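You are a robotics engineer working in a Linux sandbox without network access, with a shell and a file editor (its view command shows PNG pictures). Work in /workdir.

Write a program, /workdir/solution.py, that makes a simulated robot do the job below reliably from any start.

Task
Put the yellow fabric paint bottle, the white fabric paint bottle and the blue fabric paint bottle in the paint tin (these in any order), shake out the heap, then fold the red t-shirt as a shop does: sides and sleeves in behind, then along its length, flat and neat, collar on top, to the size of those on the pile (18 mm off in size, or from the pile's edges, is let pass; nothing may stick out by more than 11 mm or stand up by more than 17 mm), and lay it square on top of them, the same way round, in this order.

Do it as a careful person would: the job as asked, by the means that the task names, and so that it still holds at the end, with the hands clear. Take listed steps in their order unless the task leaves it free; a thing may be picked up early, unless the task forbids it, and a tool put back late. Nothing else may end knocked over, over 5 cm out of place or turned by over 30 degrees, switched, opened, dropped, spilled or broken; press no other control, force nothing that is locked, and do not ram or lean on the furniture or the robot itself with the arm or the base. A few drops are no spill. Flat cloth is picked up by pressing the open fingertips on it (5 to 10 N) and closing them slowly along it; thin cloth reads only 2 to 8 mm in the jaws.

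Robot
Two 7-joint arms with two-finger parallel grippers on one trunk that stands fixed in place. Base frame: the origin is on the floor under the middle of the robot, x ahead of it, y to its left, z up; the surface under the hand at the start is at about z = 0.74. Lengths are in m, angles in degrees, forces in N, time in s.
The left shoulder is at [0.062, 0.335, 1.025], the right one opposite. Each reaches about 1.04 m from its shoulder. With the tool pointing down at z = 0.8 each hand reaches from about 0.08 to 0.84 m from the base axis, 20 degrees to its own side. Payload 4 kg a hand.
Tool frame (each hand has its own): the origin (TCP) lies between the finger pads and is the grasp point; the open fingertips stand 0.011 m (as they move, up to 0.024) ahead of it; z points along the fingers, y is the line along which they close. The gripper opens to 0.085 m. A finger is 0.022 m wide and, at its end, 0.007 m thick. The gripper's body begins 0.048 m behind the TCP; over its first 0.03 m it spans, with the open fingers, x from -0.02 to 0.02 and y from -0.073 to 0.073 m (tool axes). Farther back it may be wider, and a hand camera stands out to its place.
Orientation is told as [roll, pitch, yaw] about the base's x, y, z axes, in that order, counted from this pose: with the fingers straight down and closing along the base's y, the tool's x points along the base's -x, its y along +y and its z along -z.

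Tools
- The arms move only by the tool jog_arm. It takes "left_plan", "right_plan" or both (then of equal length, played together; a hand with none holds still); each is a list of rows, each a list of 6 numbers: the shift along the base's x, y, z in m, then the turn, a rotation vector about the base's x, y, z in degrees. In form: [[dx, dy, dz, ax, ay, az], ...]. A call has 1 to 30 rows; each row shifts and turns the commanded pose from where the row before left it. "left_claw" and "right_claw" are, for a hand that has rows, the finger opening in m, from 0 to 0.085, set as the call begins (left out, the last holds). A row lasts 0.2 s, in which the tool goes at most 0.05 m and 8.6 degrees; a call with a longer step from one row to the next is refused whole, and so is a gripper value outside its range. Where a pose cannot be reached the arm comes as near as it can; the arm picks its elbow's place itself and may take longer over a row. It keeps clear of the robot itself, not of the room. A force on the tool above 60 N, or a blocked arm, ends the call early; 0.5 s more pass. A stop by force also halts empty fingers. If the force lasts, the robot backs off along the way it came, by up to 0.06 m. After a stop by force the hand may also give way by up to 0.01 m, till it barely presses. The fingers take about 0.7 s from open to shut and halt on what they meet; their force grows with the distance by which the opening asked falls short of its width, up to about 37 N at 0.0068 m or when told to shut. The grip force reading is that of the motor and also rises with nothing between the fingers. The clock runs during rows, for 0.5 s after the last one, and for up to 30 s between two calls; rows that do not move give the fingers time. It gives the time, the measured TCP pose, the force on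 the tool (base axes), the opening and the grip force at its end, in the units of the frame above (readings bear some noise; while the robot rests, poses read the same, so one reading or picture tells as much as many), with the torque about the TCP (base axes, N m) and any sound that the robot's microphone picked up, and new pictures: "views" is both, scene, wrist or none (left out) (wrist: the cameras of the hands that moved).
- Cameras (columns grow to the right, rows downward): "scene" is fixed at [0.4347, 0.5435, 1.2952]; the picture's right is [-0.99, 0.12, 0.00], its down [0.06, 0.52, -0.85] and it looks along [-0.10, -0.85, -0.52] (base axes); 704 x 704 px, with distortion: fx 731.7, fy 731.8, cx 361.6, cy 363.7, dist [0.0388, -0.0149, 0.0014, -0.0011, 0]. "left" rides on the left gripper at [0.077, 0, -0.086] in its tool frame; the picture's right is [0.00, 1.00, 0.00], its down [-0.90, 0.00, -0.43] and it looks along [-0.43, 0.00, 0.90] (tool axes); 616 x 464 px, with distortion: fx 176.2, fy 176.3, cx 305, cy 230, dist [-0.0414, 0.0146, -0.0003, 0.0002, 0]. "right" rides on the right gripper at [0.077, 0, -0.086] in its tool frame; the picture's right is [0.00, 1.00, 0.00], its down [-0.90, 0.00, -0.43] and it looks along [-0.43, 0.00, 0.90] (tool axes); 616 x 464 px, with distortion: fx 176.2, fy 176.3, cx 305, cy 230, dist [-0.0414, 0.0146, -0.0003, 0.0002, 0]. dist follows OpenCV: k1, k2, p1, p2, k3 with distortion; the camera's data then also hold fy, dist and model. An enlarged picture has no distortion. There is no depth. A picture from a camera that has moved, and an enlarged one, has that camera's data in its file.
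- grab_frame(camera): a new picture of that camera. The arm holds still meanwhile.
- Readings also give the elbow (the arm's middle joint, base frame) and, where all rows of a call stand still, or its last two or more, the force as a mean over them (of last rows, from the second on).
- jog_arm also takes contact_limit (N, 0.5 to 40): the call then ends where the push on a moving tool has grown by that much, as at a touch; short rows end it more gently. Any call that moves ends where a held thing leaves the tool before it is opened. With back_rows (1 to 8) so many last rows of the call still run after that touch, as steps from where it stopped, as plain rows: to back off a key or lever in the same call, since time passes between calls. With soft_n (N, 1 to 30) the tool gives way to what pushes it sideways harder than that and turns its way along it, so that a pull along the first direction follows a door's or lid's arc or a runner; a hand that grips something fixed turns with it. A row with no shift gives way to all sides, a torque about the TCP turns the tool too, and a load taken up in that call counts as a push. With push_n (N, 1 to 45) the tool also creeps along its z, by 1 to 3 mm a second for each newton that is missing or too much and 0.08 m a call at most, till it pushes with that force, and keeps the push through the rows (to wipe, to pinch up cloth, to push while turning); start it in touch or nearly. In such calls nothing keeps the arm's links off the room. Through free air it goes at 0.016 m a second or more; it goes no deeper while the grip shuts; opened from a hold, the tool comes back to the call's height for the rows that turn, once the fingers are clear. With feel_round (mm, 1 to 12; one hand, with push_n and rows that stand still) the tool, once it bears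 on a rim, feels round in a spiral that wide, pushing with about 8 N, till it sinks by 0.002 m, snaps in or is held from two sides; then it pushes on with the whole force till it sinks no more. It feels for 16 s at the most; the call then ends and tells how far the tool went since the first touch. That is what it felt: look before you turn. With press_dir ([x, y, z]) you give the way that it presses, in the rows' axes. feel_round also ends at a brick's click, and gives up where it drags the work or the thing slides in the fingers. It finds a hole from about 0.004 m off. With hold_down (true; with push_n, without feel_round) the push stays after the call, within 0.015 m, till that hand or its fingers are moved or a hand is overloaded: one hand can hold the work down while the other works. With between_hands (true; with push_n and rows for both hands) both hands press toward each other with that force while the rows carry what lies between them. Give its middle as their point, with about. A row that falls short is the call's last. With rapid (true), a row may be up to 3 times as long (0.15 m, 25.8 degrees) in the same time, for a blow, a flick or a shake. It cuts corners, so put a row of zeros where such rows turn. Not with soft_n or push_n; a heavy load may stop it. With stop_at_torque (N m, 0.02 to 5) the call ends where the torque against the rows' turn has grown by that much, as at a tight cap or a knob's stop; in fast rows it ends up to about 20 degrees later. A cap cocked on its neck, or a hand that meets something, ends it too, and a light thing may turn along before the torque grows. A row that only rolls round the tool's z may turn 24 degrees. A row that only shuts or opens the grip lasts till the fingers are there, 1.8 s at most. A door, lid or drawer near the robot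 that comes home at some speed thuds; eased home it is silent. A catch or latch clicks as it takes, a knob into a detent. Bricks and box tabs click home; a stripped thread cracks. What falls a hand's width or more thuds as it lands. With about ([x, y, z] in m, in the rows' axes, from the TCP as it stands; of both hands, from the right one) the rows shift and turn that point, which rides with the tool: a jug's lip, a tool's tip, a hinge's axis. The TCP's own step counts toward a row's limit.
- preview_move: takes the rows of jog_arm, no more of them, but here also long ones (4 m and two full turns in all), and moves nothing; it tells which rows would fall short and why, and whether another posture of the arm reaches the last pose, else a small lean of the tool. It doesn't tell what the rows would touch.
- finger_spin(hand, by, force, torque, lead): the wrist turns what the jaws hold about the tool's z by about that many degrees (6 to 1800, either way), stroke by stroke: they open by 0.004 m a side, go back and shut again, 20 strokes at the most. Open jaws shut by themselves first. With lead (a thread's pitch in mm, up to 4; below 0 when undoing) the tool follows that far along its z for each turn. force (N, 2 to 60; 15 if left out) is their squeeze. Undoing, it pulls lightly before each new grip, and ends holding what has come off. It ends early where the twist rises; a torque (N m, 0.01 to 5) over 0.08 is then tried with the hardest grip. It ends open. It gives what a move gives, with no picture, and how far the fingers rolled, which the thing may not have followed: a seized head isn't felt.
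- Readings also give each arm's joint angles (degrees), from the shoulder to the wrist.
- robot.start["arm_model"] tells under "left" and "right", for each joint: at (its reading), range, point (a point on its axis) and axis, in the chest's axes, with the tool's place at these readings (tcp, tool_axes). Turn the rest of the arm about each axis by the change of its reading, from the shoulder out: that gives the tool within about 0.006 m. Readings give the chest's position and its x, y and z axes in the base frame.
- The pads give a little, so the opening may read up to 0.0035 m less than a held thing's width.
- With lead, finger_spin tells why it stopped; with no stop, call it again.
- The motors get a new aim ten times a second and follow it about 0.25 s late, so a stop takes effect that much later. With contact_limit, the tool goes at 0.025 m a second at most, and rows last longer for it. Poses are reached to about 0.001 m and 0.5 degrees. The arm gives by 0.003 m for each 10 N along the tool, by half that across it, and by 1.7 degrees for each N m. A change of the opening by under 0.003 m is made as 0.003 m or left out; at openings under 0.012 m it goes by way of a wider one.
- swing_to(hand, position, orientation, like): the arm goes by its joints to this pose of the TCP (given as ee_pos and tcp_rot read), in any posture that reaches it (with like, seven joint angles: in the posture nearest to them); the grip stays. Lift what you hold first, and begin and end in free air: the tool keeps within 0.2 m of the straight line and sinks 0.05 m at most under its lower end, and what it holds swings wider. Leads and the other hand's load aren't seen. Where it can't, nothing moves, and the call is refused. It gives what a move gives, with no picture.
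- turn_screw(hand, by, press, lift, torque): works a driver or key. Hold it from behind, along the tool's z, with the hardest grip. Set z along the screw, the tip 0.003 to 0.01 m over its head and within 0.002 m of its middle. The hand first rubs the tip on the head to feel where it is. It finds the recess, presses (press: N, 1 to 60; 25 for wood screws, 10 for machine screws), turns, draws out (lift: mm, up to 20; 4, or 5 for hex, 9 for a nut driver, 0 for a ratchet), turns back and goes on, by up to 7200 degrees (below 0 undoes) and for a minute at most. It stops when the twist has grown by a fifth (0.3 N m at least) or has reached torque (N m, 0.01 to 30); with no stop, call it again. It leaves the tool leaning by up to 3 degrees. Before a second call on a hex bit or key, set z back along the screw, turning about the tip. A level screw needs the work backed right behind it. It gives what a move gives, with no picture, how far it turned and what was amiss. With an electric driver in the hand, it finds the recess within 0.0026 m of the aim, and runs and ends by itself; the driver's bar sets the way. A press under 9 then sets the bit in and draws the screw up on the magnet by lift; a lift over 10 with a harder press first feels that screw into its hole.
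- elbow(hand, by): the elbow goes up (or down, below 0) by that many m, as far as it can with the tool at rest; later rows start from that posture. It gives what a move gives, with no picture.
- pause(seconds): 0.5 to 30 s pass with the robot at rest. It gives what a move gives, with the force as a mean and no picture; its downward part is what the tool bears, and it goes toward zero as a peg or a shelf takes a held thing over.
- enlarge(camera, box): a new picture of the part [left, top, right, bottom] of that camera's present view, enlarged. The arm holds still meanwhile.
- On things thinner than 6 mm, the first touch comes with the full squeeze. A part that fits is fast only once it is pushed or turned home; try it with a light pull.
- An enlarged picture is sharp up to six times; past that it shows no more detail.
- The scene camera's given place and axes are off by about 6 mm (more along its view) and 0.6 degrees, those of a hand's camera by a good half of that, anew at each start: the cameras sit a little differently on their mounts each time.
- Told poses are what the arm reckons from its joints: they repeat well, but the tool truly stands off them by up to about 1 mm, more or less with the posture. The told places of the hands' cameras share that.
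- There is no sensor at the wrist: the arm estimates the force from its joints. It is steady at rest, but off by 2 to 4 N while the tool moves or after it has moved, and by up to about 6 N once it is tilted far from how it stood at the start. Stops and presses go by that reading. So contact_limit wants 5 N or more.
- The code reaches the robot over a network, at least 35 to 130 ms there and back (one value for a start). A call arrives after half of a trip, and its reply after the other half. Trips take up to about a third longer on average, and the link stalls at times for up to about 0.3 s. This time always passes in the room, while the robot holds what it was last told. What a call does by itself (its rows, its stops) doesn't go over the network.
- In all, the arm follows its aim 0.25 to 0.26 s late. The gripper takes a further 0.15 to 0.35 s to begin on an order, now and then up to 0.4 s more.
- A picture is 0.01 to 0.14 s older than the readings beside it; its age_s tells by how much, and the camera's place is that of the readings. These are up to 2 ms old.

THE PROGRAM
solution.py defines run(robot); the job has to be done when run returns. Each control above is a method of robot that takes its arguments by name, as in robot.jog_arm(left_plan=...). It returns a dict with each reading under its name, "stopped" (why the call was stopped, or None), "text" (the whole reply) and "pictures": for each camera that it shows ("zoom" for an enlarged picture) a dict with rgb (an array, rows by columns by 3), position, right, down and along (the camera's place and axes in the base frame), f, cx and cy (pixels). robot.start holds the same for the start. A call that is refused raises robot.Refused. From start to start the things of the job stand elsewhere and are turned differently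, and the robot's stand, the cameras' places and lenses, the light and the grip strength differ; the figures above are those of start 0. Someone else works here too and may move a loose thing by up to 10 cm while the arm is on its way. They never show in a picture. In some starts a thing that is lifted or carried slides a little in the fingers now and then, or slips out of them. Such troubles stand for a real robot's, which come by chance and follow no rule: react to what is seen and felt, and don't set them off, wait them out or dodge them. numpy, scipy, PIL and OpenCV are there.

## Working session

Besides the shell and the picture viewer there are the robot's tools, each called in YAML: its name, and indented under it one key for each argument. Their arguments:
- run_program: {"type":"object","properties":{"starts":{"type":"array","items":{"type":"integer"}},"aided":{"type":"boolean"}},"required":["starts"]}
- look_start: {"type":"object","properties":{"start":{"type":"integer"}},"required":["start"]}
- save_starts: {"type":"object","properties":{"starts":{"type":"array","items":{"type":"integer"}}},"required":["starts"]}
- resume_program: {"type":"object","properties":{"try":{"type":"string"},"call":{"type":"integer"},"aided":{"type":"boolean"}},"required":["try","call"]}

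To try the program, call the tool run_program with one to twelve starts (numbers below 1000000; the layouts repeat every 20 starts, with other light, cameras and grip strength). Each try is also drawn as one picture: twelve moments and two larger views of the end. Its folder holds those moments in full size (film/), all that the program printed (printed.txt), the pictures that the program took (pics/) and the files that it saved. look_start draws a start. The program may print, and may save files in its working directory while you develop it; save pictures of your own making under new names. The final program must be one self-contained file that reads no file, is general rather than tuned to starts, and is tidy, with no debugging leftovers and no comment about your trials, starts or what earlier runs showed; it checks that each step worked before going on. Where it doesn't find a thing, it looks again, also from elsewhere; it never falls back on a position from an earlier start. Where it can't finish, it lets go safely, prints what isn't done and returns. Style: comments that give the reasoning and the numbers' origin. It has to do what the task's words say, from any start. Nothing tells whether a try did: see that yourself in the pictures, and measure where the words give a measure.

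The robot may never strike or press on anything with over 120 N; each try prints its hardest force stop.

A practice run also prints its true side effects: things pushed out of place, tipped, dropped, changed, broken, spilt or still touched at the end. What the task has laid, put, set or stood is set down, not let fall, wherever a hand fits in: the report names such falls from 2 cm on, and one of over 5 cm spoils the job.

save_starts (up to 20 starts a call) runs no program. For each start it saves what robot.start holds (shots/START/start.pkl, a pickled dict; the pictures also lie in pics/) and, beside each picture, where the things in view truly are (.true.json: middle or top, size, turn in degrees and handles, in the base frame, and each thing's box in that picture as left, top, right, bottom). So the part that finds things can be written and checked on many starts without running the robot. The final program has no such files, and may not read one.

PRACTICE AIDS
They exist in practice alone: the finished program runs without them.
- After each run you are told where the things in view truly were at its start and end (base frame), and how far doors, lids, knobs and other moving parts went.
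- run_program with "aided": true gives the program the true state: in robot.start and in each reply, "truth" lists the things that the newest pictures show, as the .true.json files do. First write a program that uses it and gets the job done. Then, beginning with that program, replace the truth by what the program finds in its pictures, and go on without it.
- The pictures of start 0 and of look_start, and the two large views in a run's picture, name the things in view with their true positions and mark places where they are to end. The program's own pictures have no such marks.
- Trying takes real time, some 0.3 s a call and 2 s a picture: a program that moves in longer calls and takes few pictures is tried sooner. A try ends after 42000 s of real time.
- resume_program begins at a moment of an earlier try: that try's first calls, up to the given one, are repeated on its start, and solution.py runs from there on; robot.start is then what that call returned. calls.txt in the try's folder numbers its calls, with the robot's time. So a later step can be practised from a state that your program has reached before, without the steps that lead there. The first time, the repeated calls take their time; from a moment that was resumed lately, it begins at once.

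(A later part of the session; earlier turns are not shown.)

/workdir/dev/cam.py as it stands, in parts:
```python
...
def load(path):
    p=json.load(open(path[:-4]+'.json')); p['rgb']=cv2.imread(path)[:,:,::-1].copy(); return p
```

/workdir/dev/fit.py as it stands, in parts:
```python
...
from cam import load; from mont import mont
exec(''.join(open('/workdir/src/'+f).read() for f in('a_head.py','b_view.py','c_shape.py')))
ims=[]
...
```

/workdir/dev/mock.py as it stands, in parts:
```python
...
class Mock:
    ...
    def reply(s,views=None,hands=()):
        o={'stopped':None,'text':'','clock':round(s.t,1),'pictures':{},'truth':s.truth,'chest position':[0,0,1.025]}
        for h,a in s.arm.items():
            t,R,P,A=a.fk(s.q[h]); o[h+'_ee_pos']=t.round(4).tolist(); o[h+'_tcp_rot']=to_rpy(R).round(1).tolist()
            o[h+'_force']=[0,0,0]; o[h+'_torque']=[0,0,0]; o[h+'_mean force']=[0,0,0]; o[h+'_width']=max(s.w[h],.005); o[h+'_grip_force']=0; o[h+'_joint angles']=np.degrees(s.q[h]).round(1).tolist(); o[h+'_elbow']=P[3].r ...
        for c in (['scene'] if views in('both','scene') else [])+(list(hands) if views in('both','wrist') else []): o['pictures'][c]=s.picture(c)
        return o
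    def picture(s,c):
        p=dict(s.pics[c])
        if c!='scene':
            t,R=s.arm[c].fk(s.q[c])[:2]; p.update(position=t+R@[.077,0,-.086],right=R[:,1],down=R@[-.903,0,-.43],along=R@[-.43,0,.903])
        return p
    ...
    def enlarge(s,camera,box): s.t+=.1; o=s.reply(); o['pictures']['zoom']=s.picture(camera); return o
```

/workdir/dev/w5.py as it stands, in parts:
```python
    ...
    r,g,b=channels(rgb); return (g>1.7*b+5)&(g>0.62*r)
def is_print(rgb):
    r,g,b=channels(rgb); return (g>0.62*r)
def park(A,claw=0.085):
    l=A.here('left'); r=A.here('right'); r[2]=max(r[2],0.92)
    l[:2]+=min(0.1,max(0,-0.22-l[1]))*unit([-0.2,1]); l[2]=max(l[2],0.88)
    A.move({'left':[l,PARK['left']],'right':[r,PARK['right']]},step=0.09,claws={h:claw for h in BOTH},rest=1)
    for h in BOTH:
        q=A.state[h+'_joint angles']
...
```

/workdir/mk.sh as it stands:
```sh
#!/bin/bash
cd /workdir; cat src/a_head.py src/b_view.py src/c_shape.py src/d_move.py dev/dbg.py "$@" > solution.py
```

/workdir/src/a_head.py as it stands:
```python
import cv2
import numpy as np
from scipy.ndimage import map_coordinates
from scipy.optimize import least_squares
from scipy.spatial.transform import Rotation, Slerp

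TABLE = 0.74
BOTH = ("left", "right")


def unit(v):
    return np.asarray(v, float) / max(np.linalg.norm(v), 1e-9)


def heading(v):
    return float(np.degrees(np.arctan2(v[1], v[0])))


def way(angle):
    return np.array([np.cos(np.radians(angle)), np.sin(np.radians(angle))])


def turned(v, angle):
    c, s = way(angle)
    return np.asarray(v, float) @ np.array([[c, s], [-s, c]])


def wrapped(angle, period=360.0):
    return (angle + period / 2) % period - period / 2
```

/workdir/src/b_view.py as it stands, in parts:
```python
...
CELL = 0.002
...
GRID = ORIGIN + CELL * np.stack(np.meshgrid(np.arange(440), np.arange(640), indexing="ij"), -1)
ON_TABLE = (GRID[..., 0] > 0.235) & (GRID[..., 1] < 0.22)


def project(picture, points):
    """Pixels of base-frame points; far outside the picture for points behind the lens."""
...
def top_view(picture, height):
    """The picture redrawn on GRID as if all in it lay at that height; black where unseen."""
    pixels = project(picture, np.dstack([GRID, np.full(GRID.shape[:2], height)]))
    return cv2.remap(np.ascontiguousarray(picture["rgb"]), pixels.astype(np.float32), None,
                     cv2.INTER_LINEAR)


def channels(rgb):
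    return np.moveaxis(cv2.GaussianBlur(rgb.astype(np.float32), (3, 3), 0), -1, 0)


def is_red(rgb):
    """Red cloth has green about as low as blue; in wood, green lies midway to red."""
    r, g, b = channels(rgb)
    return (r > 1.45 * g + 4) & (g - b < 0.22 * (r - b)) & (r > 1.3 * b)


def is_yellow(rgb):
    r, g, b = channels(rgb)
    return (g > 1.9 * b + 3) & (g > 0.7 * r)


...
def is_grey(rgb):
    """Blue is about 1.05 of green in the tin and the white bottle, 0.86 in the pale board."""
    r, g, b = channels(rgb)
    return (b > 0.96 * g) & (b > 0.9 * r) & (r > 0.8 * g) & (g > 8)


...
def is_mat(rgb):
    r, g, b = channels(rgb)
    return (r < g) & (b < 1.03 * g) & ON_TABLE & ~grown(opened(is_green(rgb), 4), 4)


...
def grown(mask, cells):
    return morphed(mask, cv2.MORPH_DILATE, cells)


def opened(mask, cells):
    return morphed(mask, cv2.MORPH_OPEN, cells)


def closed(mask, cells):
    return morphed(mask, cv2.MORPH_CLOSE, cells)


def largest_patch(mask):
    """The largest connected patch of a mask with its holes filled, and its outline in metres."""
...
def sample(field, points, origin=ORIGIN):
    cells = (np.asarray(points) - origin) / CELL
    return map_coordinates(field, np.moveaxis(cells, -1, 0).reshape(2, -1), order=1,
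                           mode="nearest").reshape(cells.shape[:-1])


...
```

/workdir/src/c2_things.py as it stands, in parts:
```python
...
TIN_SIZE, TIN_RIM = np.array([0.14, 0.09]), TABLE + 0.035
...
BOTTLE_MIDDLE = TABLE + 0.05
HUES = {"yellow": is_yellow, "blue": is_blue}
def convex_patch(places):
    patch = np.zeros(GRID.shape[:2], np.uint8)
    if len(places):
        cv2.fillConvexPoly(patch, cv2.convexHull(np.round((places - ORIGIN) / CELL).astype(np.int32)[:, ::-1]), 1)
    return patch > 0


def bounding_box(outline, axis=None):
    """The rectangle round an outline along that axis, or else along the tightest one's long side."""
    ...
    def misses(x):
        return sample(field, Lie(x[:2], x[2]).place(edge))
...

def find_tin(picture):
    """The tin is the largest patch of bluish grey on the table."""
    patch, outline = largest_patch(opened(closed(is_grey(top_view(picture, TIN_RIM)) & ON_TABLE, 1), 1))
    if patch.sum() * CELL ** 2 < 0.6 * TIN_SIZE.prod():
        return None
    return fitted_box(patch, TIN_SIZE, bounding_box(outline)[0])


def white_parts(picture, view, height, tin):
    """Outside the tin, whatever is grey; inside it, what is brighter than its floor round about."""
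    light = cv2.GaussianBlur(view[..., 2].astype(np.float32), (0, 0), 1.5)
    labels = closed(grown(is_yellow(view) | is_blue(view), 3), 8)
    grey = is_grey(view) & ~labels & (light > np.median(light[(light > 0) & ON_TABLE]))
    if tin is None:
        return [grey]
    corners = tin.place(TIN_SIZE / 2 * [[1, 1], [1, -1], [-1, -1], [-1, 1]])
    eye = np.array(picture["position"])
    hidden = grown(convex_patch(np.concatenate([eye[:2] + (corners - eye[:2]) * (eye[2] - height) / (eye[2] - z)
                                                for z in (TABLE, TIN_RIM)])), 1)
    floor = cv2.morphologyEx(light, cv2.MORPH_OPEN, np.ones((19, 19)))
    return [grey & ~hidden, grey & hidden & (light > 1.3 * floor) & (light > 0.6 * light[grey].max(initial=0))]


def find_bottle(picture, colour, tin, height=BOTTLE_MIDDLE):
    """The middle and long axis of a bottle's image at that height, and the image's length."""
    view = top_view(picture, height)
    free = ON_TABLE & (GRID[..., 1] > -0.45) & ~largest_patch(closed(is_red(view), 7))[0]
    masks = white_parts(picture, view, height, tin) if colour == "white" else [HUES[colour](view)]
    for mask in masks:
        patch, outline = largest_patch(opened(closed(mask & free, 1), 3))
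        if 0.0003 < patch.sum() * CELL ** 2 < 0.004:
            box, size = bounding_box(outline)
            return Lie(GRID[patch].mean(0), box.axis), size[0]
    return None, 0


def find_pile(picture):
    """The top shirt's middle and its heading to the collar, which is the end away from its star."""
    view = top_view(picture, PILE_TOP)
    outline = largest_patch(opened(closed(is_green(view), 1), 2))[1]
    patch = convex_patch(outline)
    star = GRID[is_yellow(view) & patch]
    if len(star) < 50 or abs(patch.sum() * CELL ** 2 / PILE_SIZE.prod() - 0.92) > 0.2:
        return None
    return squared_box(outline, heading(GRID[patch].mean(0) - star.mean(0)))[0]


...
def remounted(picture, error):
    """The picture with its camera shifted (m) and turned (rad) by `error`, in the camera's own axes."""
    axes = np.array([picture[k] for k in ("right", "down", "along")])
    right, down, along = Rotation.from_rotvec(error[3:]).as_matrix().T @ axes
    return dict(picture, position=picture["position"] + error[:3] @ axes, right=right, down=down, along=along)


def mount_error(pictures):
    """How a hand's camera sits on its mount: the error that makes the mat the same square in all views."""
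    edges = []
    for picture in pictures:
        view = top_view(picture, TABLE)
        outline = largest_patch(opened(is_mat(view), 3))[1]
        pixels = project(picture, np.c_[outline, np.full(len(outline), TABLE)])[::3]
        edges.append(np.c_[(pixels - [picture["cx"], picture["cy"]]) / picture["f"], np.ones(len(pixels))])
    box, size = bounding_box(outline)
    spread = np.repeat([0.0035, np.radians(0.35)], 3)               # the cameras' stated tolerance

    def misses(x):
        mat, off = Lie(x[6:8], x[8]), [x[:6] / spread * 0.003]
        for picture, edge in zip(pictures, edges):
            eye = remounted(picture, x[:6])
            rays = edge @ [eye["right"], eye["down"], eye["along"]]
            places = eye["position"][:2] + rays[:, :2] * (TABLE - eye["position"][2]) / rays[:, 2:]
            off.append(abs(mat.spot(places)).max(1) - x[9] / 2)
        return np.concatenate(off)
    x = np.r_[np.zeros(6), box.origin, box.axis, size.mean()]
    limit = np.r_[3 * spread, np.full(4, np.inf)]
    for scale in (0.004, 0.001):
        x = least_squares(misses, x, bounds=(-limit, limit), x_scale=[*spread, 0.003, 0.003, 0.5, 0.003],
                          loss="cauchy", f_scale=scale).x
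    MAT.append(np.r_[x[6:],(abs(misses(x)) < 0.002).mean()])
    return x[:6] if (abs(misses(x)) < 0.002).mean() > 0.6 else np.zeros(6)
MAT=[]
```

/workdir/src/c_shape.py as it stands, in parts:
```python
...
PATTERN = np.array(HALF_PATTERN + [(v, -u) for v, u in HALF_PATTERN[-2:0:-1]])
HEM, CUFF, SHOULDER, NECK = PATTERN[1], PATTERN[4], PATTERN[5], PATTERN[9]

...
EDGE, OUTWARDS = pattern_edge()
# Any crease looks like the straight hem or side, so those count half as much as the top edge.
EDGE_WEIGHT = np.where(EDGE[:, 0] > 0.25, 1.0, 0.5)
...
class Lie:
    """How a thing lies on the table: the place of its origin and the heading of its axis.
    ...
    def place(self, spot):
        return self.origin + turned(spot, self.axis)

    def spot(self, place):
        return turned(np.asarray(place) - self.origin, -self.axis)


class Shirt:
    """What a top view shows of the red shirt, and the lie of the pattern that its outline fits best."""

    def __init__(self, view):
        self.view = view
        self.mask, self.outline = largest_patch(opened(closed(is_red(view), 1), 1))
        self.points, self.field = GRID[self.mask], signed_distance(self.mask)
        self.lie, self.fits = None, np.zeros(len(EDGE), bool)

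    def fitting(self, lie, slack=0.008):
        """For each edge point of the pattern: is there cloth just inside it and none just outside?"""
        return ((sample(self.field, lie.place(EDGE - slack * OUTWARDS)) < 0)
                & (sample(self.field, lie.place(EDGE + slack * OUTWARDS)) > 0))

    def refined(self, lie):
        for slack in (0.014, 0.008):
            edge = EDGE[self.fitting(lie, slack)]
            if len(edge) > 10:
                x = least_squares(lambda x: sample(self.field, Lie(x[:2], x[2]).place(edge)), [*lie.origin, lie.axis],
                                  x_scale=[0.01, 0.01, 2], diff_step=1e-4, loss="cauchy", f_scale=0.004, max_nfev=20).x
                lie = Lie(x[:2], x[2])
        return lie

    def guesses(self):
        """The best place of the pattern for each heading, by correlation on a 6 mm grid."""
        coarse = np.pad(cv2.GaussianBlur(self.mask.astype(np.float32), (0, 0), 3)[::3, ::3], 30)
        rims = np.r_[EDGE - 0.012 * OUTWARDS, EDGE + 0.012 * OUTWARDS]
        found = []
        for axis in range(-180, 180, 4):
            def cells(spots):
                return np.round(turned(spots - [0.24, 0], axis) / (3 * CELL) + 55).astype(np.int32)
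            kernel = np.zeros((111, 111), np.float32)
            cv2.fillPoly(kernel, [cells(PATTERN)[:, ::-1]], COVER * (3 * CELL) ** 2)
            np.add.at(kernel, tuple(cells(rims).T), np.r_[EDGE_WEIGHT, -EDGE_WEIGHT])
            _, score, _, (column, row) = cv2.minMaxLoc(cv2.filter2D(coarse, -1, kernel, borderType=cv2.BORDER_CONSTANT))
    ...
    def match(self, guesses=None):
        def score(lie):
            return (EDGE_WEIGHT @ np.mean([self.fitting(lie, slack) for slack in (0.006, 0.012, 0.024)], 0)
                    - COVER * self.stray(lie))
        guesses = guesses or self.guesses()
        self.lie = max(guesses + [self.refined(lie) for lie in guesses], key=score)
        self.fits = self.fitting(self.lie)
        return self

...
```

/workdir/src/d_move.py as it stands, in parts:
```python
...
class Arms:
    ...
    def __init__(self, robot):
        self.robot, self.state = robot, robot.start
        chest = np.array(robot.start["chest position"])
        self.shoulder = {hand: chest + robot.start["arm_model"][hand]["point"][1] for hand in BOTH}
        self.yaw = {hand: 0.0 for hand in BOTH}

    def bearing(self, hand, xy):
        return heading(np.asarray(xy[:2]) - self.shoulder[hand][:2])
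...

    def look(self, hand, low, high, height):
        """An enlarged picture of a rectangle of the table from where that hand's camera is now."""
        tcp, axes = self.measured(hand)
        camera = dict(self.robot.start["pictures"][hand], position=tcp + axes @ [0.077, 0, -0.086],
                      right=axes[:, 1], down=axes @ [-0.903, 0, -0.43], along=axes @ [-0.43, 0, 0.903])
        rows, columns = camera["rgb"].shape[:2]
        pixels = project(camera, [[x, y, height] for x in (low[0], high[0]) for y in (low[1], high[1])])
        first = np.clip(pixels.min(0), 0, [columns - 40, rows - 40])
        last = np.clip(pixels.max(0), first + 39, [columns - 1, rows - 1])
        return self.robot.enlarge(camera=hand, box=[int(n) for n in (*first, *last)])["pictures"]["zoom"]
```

View /workdir/v/b.jpg

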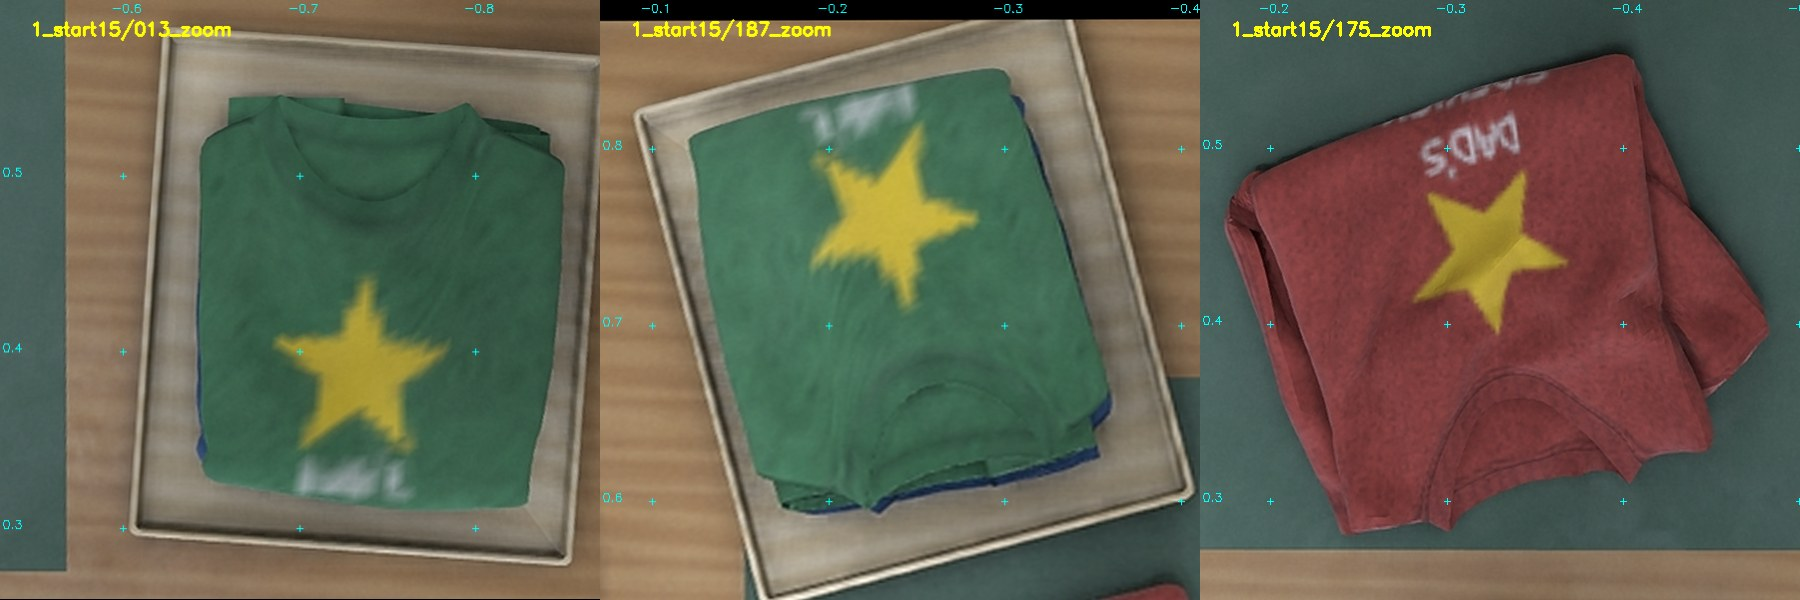

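```bash
cd /workdir; python3 - <<'E'
import re
p='src/c2_things.py'; s=open(p).read()
s=s.replace("    MAT.append(np.r_[x[6:],(abs(misses(x)) < 0.002).mean()])\n","").replace("MAT=[]\n","").replace("MAT=[]","")
s=s.replace("is_grey(top_view(picture, TIN_RIM)) & ON_TABLE, 1), 1))","is_grey(top_view(picture, TIN_RIM))\n                                                 & over_table(picture, TIN_RIM), 1), 1))")
s=s.replace('''def find_tin(picture):''','''def over_table(picture, height):
    """Where in a top view at that height the table lies behind, not the floor or the robot."""
    eye = np.array(picture["position"])
    return on_table(eye[:2] + (GRID - eye[:2]) * (eye[2] - TABLE) / (eye[2] - height))


def find_tin(picture):''')
s=s.replace("np.median(light[(light > 0) & ON_TABLE])","np.median(light[(light > 0) & on_table(GRID)])")
old=s[s.index('def find_bottle'):s.index('def find_pile')]
new='''def find_bottle(picture, colour, tin, height=BOTTLE_MIDDLE):
    """A bottle's image at that height: its middle, its heading to the nozzle, and its length."""
    view = top_view(picture, height)
    free = over_table(picture, height) & (GRID[..., 1] > -0.45) & ~largest_patch(closed(is_red(view), 7))[0]
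    masks = white_parts(picture, view, height, tin) if colour == "white" else [HUES[colour](view)]
    for mask in masks:
        body = largest_patch(opened(closed(mask & free, 1), 3))[0]
        if 0.0003 < body.sum() * CELL ** 2 < 0.004:
            whole = convex_patch(GRID[opened(mask, 1) & free & grown(body, 12)])
            box, size = bounding_box(largest_patch(whole)[1])
            nozzle_ahead = box.spot(GRID[whole].mean(0))[0] < 0
            return Lie(GRID[body].mean(0), box.axis + 180 * (not nozzle_ahead)), size[0]
    return None, 0


'''
s=s.replace(old,new); open(p,'w').write(s.rstrip()+'\n\n\n')
p='src/b_view.py'; s=open(p).read()
s=s.replace("ON_TABLE = (GRID[..., 0] > 0.235) & (GRID[..., 1] < 0.22)\n",'''

def on_table(places):
    """The table's near edge is at x = 0.225 and its left edge at y = 0.235."""
    return (places[..., 0] > 0.235) & (places[..., 1] < 0.22)
''').replace("& ON_TABLE &","& on_table(GRID) &")
s=s.replace('''def is_yellow(rgb):''','''def is_print(rgb):
    """The star and the lettering: far more green than the red cloth has."""
    r, g, _ = channels(rgb)
    return g > 0.62 * r


def is_yellow(rgb):''')
open(p,'w').write(s)
p='src/c_shape.py'; s=open(p).read()
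s=s.replace("        self.lie, self.fits = None, np.zeros(len(EDGE), bool)\n","        self.area, self.lie = len(self.points) * CELL ** 2, None\n")
s=s[:s.index("        self.fits = self.fitting(self.lie)")]+'''        return self

    def shows(self, part, slack=0.008):
        """The share of a part of the pattern's edge that lies where it should."""
        return self.fitting(self.lie, slack)[part].mean()

    def tip(self, near, direction, radius, depth):
        """The middle of the cloth within `depth` of its farthest point that way, round about `near`."""
        distance = np.linalg.norm(self.points - near, axis=1)
        about = self.points[distance <= max(radius, distance.min())]
        farthest = about[(about @ direction).argmax()]
        return self.points[np.linalg.norm(self.points - farthest, axis=1) < depth].mean(0)

    def hem_corner(self, side):
        return self.tip(self.lie.place(HEM * [1, side]), turned([-1, side], self.lie.axis), 0.07, 0.004)

    def cuff(self, side):
        return self.tip(self.lie.place(CUFF * [1, side]), turned([0.3, side], self.lie.axis), 0.15, 0.035)

    def hem_is_free(self):
        """Both hem corners lie near their places, with a straight edge between them and sides behind."""
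        corners = np.array([self.hem_corner(side) for side in (1, -1)])
        return (np.linalg.norm(self.lie.spot(corners) - HEM * [[1, 1], [1, -1]], axis=1).max() < 0.06
                and 0.26 < np.linalg.norm(corners[0] - corners[1]) < 0.37
                and abs(sample(self.field, np.linspace(*corners, 20))).max() < 0.025
                and self.shows(SIDES, 0.03) > 0.6)

    def yoke_is_free(self):
        return self.area > 0.075 and self.shows(YOKE, 0.012) > 0.6

    def shows_print(self):
        """Whether the print is on top: seen where the pattern has it, well inside the outline."""
        chest = (abs(self.lie.spot(GRID) - [0.29, 0]) < [0.09, 0.06]).all(-1) & (self.field < -0.015)
        return (is_print(self.view) & chest).sum() > 60

    def lies_flat(self):
        return (not self.shows_print() and min(self.shows(part, 0.02) for part in (BOTTOM, SIDES, YOKE)) > 0.9
                and self.shows(BOTTOM | SIDES | YOKE) > 0.7)


'''
s=s.replace("HEM, CUFF, SHOULDER, NECK = PATTERN[1], PATTERN[4], PATTERN[5], PATTERN[9]","HEM, CUFF = PATTERN[1], PATTERN[4]")
s=s.replace("# Any crease looks","BOTTOM, SIDES, YOKE = EDGE[:, 0] == 0, (EDGE[:, 0] > 0) & (EDGE[:, 0] < 0.22), EDGE[:, 0] > 0.425\n# Any crease looks")
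open(p,'w').write(s)
p='src/d_move.py'; s=open(p).read()
s=s.replace("        self.yaw = {hand: 0.0 for hand in BOTH}\n","        self.yaw = {hand: 0.0 for hand in BOTH}\n        self.mount = {hand: np.zeros(6) for hand in BOTH}\n")
s=s.replace('''    def look(self, hand, low, high, height):
        """An enlarged picture of a rectangle of the table from where that hand's camera is now."""''','''    def look(self, hand, middle, half, height):
        """An enlarged picture of a rectangle of the table from where that hand's camera is now."""''')
s=s.replace("        pixels = project(camera, [[x, y, height] for x in (low[0], high[0]) for y in (low[1], high[1])])\n","        corners = np.asarray(middle) + half * np.array([[1, 1], [1, -1], [-1, 1], [-1, -1]])\n        pixels = project(camera, np.c_[corners, np.full(4, height)])\n")
s=s.replace('''        return self.robot.enlarge(camera=hand, box=[int(n) for n in (*first, *last)])["pictures"]["zoom"]''','''        reply = self.robot.enlarge(camera=hand, box=[int(n) for n in (*first, *last)])
        return remounted(reply["pictures"]["zoom"], self.mount[hand])''')
open(p,'w').write(s)
E
cat > /tmp/p1.py <<'E'
import sys,pickle
exec(''.join(open('/workdir/src/'+f).read() for f in('a_head.py','b_view.py','c_shape.py')))
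for t in pickle.load(open('/tmp/D.pkl','rb')):
    s=Shirt(t['view'])
    if s.area<0.065 or ('007_' in t['f'] and t['f'][23] in '134'): continue
    s.match(); print(t['f'][15:].replace('pics/','').replace('_start','_')[:-9].ljust(10),'%.3f ax%5.0f'%(s.area,s.lie.axis),'HEM' if s.hem_is_free() else '   ','YOKE' if s.yoke_is_free() else '    ','UP' if s.shows_print() else '  ','FLAT' if s.lies_flat() else '    ','yoke %.2f'%s.shows(YOKE,0.012),'loose',*['%.2f'%s.shows(p,0.02) for p in(BOTTOM,SIDES,YOKE)],'tight %.2f'%s.shows(BOTTOM|SIDES|YOKE))
E
python3 /tmp/p1.py
```

```text
07_0/057   0.109 ax  -28     YOKE UP      yoke 1.00 loose 0.05 0.46 1.00 tight 0.48
07_0/069   0.132 ax    4     YOKE         yoke 0.89 loose 0.00 0.42 1.00 tight 0.31
07_2/056   0.098 ax  -24     YOKE         yoke 1.00 loose 0.00 0.35 1.00 tight 0.33
07_2/068   0.114 ax    4     YOKE         yoke 0.98 loose 0.00 0.15 1.00 tight 0.29
07_5/059   0.105 ax  -27     YOKE UP      yoke 1.00 loose 0.00 0.31 1.00 tight 0.37
07_5/073   0.127 ax   -6                  yoke 0.18 loose 0.00 0.31 0.34 tight 0.13
08_0/081   0.122 ax    1 HEM      UP      yoke 0.00 loose 0.98 0.99 0.00 tight 0.68
08_0/093   0.171 ax    0 HEM YOKE UP      yoke 1.00 loose 1.00 1.00 1.00 tight 0.70
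08_0/108   0.173 ax   -0 HEM YOKE UP      yoke 1.00 loose 1.00 1.00 1.00 tight 0.87
08_0/124   0.154 ax   -8 HEM      UP      yoke 0.05 loose 1.00 0.99 0.09 tight 0.70
08_1/101   0.140 ax    2 HEM      UP      yoke 0.00 loose 0.98 0.97 0.00 tight 0.66
08_1/113   0.167 ax   -0 HEM YOKE UP      yoke 1.00 loose 1.00 1.00 1.00 tight 0.87
08_1/128   0.170 ax   -4 HEM YOKE UP      yoke 1.00 loose 1.00 0.99 1.00 tight 0.99
08_2/087   0.101 ax  -24                  yoke 0.57 loose 0.00 0.40 0.77 tight 0.27
08_2/107   0.127 ax -164 HEM      UP      yoke 0.00 loose 0.98 0.99 0.00 tight 0.68
08_2/119   0.159 ax    4 HEM YOKE    FLAT yoke 0.82 loose 1.00 0.99 0.98 tight 0.89
08_5/098   0.068 ax -173                  yoke 0.64 loose 0.00 0.00 0.84 tight 0.16
08_6/079   0.120 ax    1 HEM      UP      yoke 0.00 loose 0.00 0.78 0.00 tight 0.28
08_6/092   0.164 ax    4 HEM YOKE UP      yoke 1.00 loose 0.98 1.00 1.00 tight 0.89
08_7/086   0.121 ax   56     YOKE UP      yoke 1.00 loose 0.12 0.47 1.00 tight 0.48
08_7/106   0.140 ax -157 HEM      UP      yoke 0.00 loose 1.00 1.00 0.00 tight 0.69
08_7/118   0.176 ax    2 HEM YOKE         yoke 1.00 loose 0.14 1.00 1.00 tight 0.69
08_7/133   0.137 ax   -4 HEM              yoke 0.00 loose 0.98 1.00 0.00 tight 0.59
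11_0/089   0.079 ax   -8                  yoke 0.43 loose 0.00 0.25 0.45 tight 0.16
11_0/122   0.106 ax   64     YOKE UP      yoke 0.96 loose 0.00 0.29 1.00 tight 0.31
11_0/156   0.130 ax  -28     YOKE UP      yoke 1.00 loose 0.22 0.47 1.00 tight 0.46
11_1/088   0.092 ax   79     YOKE         yoke 0.96 loose 0.09 0.21 0.96 tight 0.31
11_1/102   0.139 ax    1 HEM              yoke 0.00 loose 0.98 0.99 0.00 tight 0.59
11_1/143   0.093 ax  -24                  yoke 0.55 loose 0.00 0.40 0.66 tight 0.30
11_1/163   0.105 ax  -25     YOKE         yoke 1.00 loose 0.00 0.42 1.00 tight 0.44
11_14/089  0.097 ax   75     YOKE         yoke 1.00 loose 0.00 0.25 0.98 tight 0.37
11_14/102  0.134 ax    7 HEM              yoke 0.07 loose 0.84 0.61 0.09 tight 0.37
11_14/123  0.082 ax   48                  yoke 0.30 loose 0.00 0.18 0.48 tight 0.11
11_14/144  0.072 ax -120 HEM              yoke 0.00 loose 0.95 0.64 0.00 tight 0.45
11_14/164  0.070 ax   87                  yoke 0.39 loose 0.09 0.49 0.41 tight 0.27
11_15/088  0.105 ax   67     YOKE         yoke 1.00 loose 0.00 0.40 1.00 tight 0.45
11_15/101  0.154 ax    8 HEM YOKE         yoke 0.98 loose 0.33 0.75 1.00 tight 0.54
11_15/114  0.163 ax    0 HEM              yoke 0.34 loose 0.95 0.99 0.48 tight 0.70
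11_15/127  0.164 ax   16 HEM YOKE    FLAT yoke 1.00 loose 0.98 1.00 1.00 tight 0.97
11_15/137  0.168 ax    0 HEM YOKE    FLAT yoke 1.00 loose 0.98 1.00 1.00 tight 0.93
11_15/146  0.162 ax   24 HEM YOKE         yoke 0.98 loose 0.69 0.54 1.00 tight 0.52
11_6/089   0.096 ax  -12     YOKE         yoke 0.71 loose 0.00 0.26 0.82 tight 0.24
11_6/124   0.092 ax  -16                  yoke 0.41 loose 0.00 0.12 0.45 tight 0.15
11_6/144   0.089 ax  -12                  yoke 0.45 loose 0.00 0.24 0.46 tight 0.17
11_6/164   0.089 ax   -8                  yoke 0.34 loose 0.00 0.22 0.39 tight 0.14
11_8/088   0.078 ax  131                  yoke 0.29 loose 0.41 0.32 0.30 tight 0.21
11_8/111   0.103 ax   69     YOKE         yoke 1.00 loose 0.07 0.29 1.00 tight 0.37
11_8/123   0.141 ax   20 HEM              yoke 0.07 loose 0.78 0.60 0.11 tight 0.39
11_8/157   0.118 ax   54     YOKE         yoke 1.00 loose 0.07 0.47 1.00 tight 0.46
```

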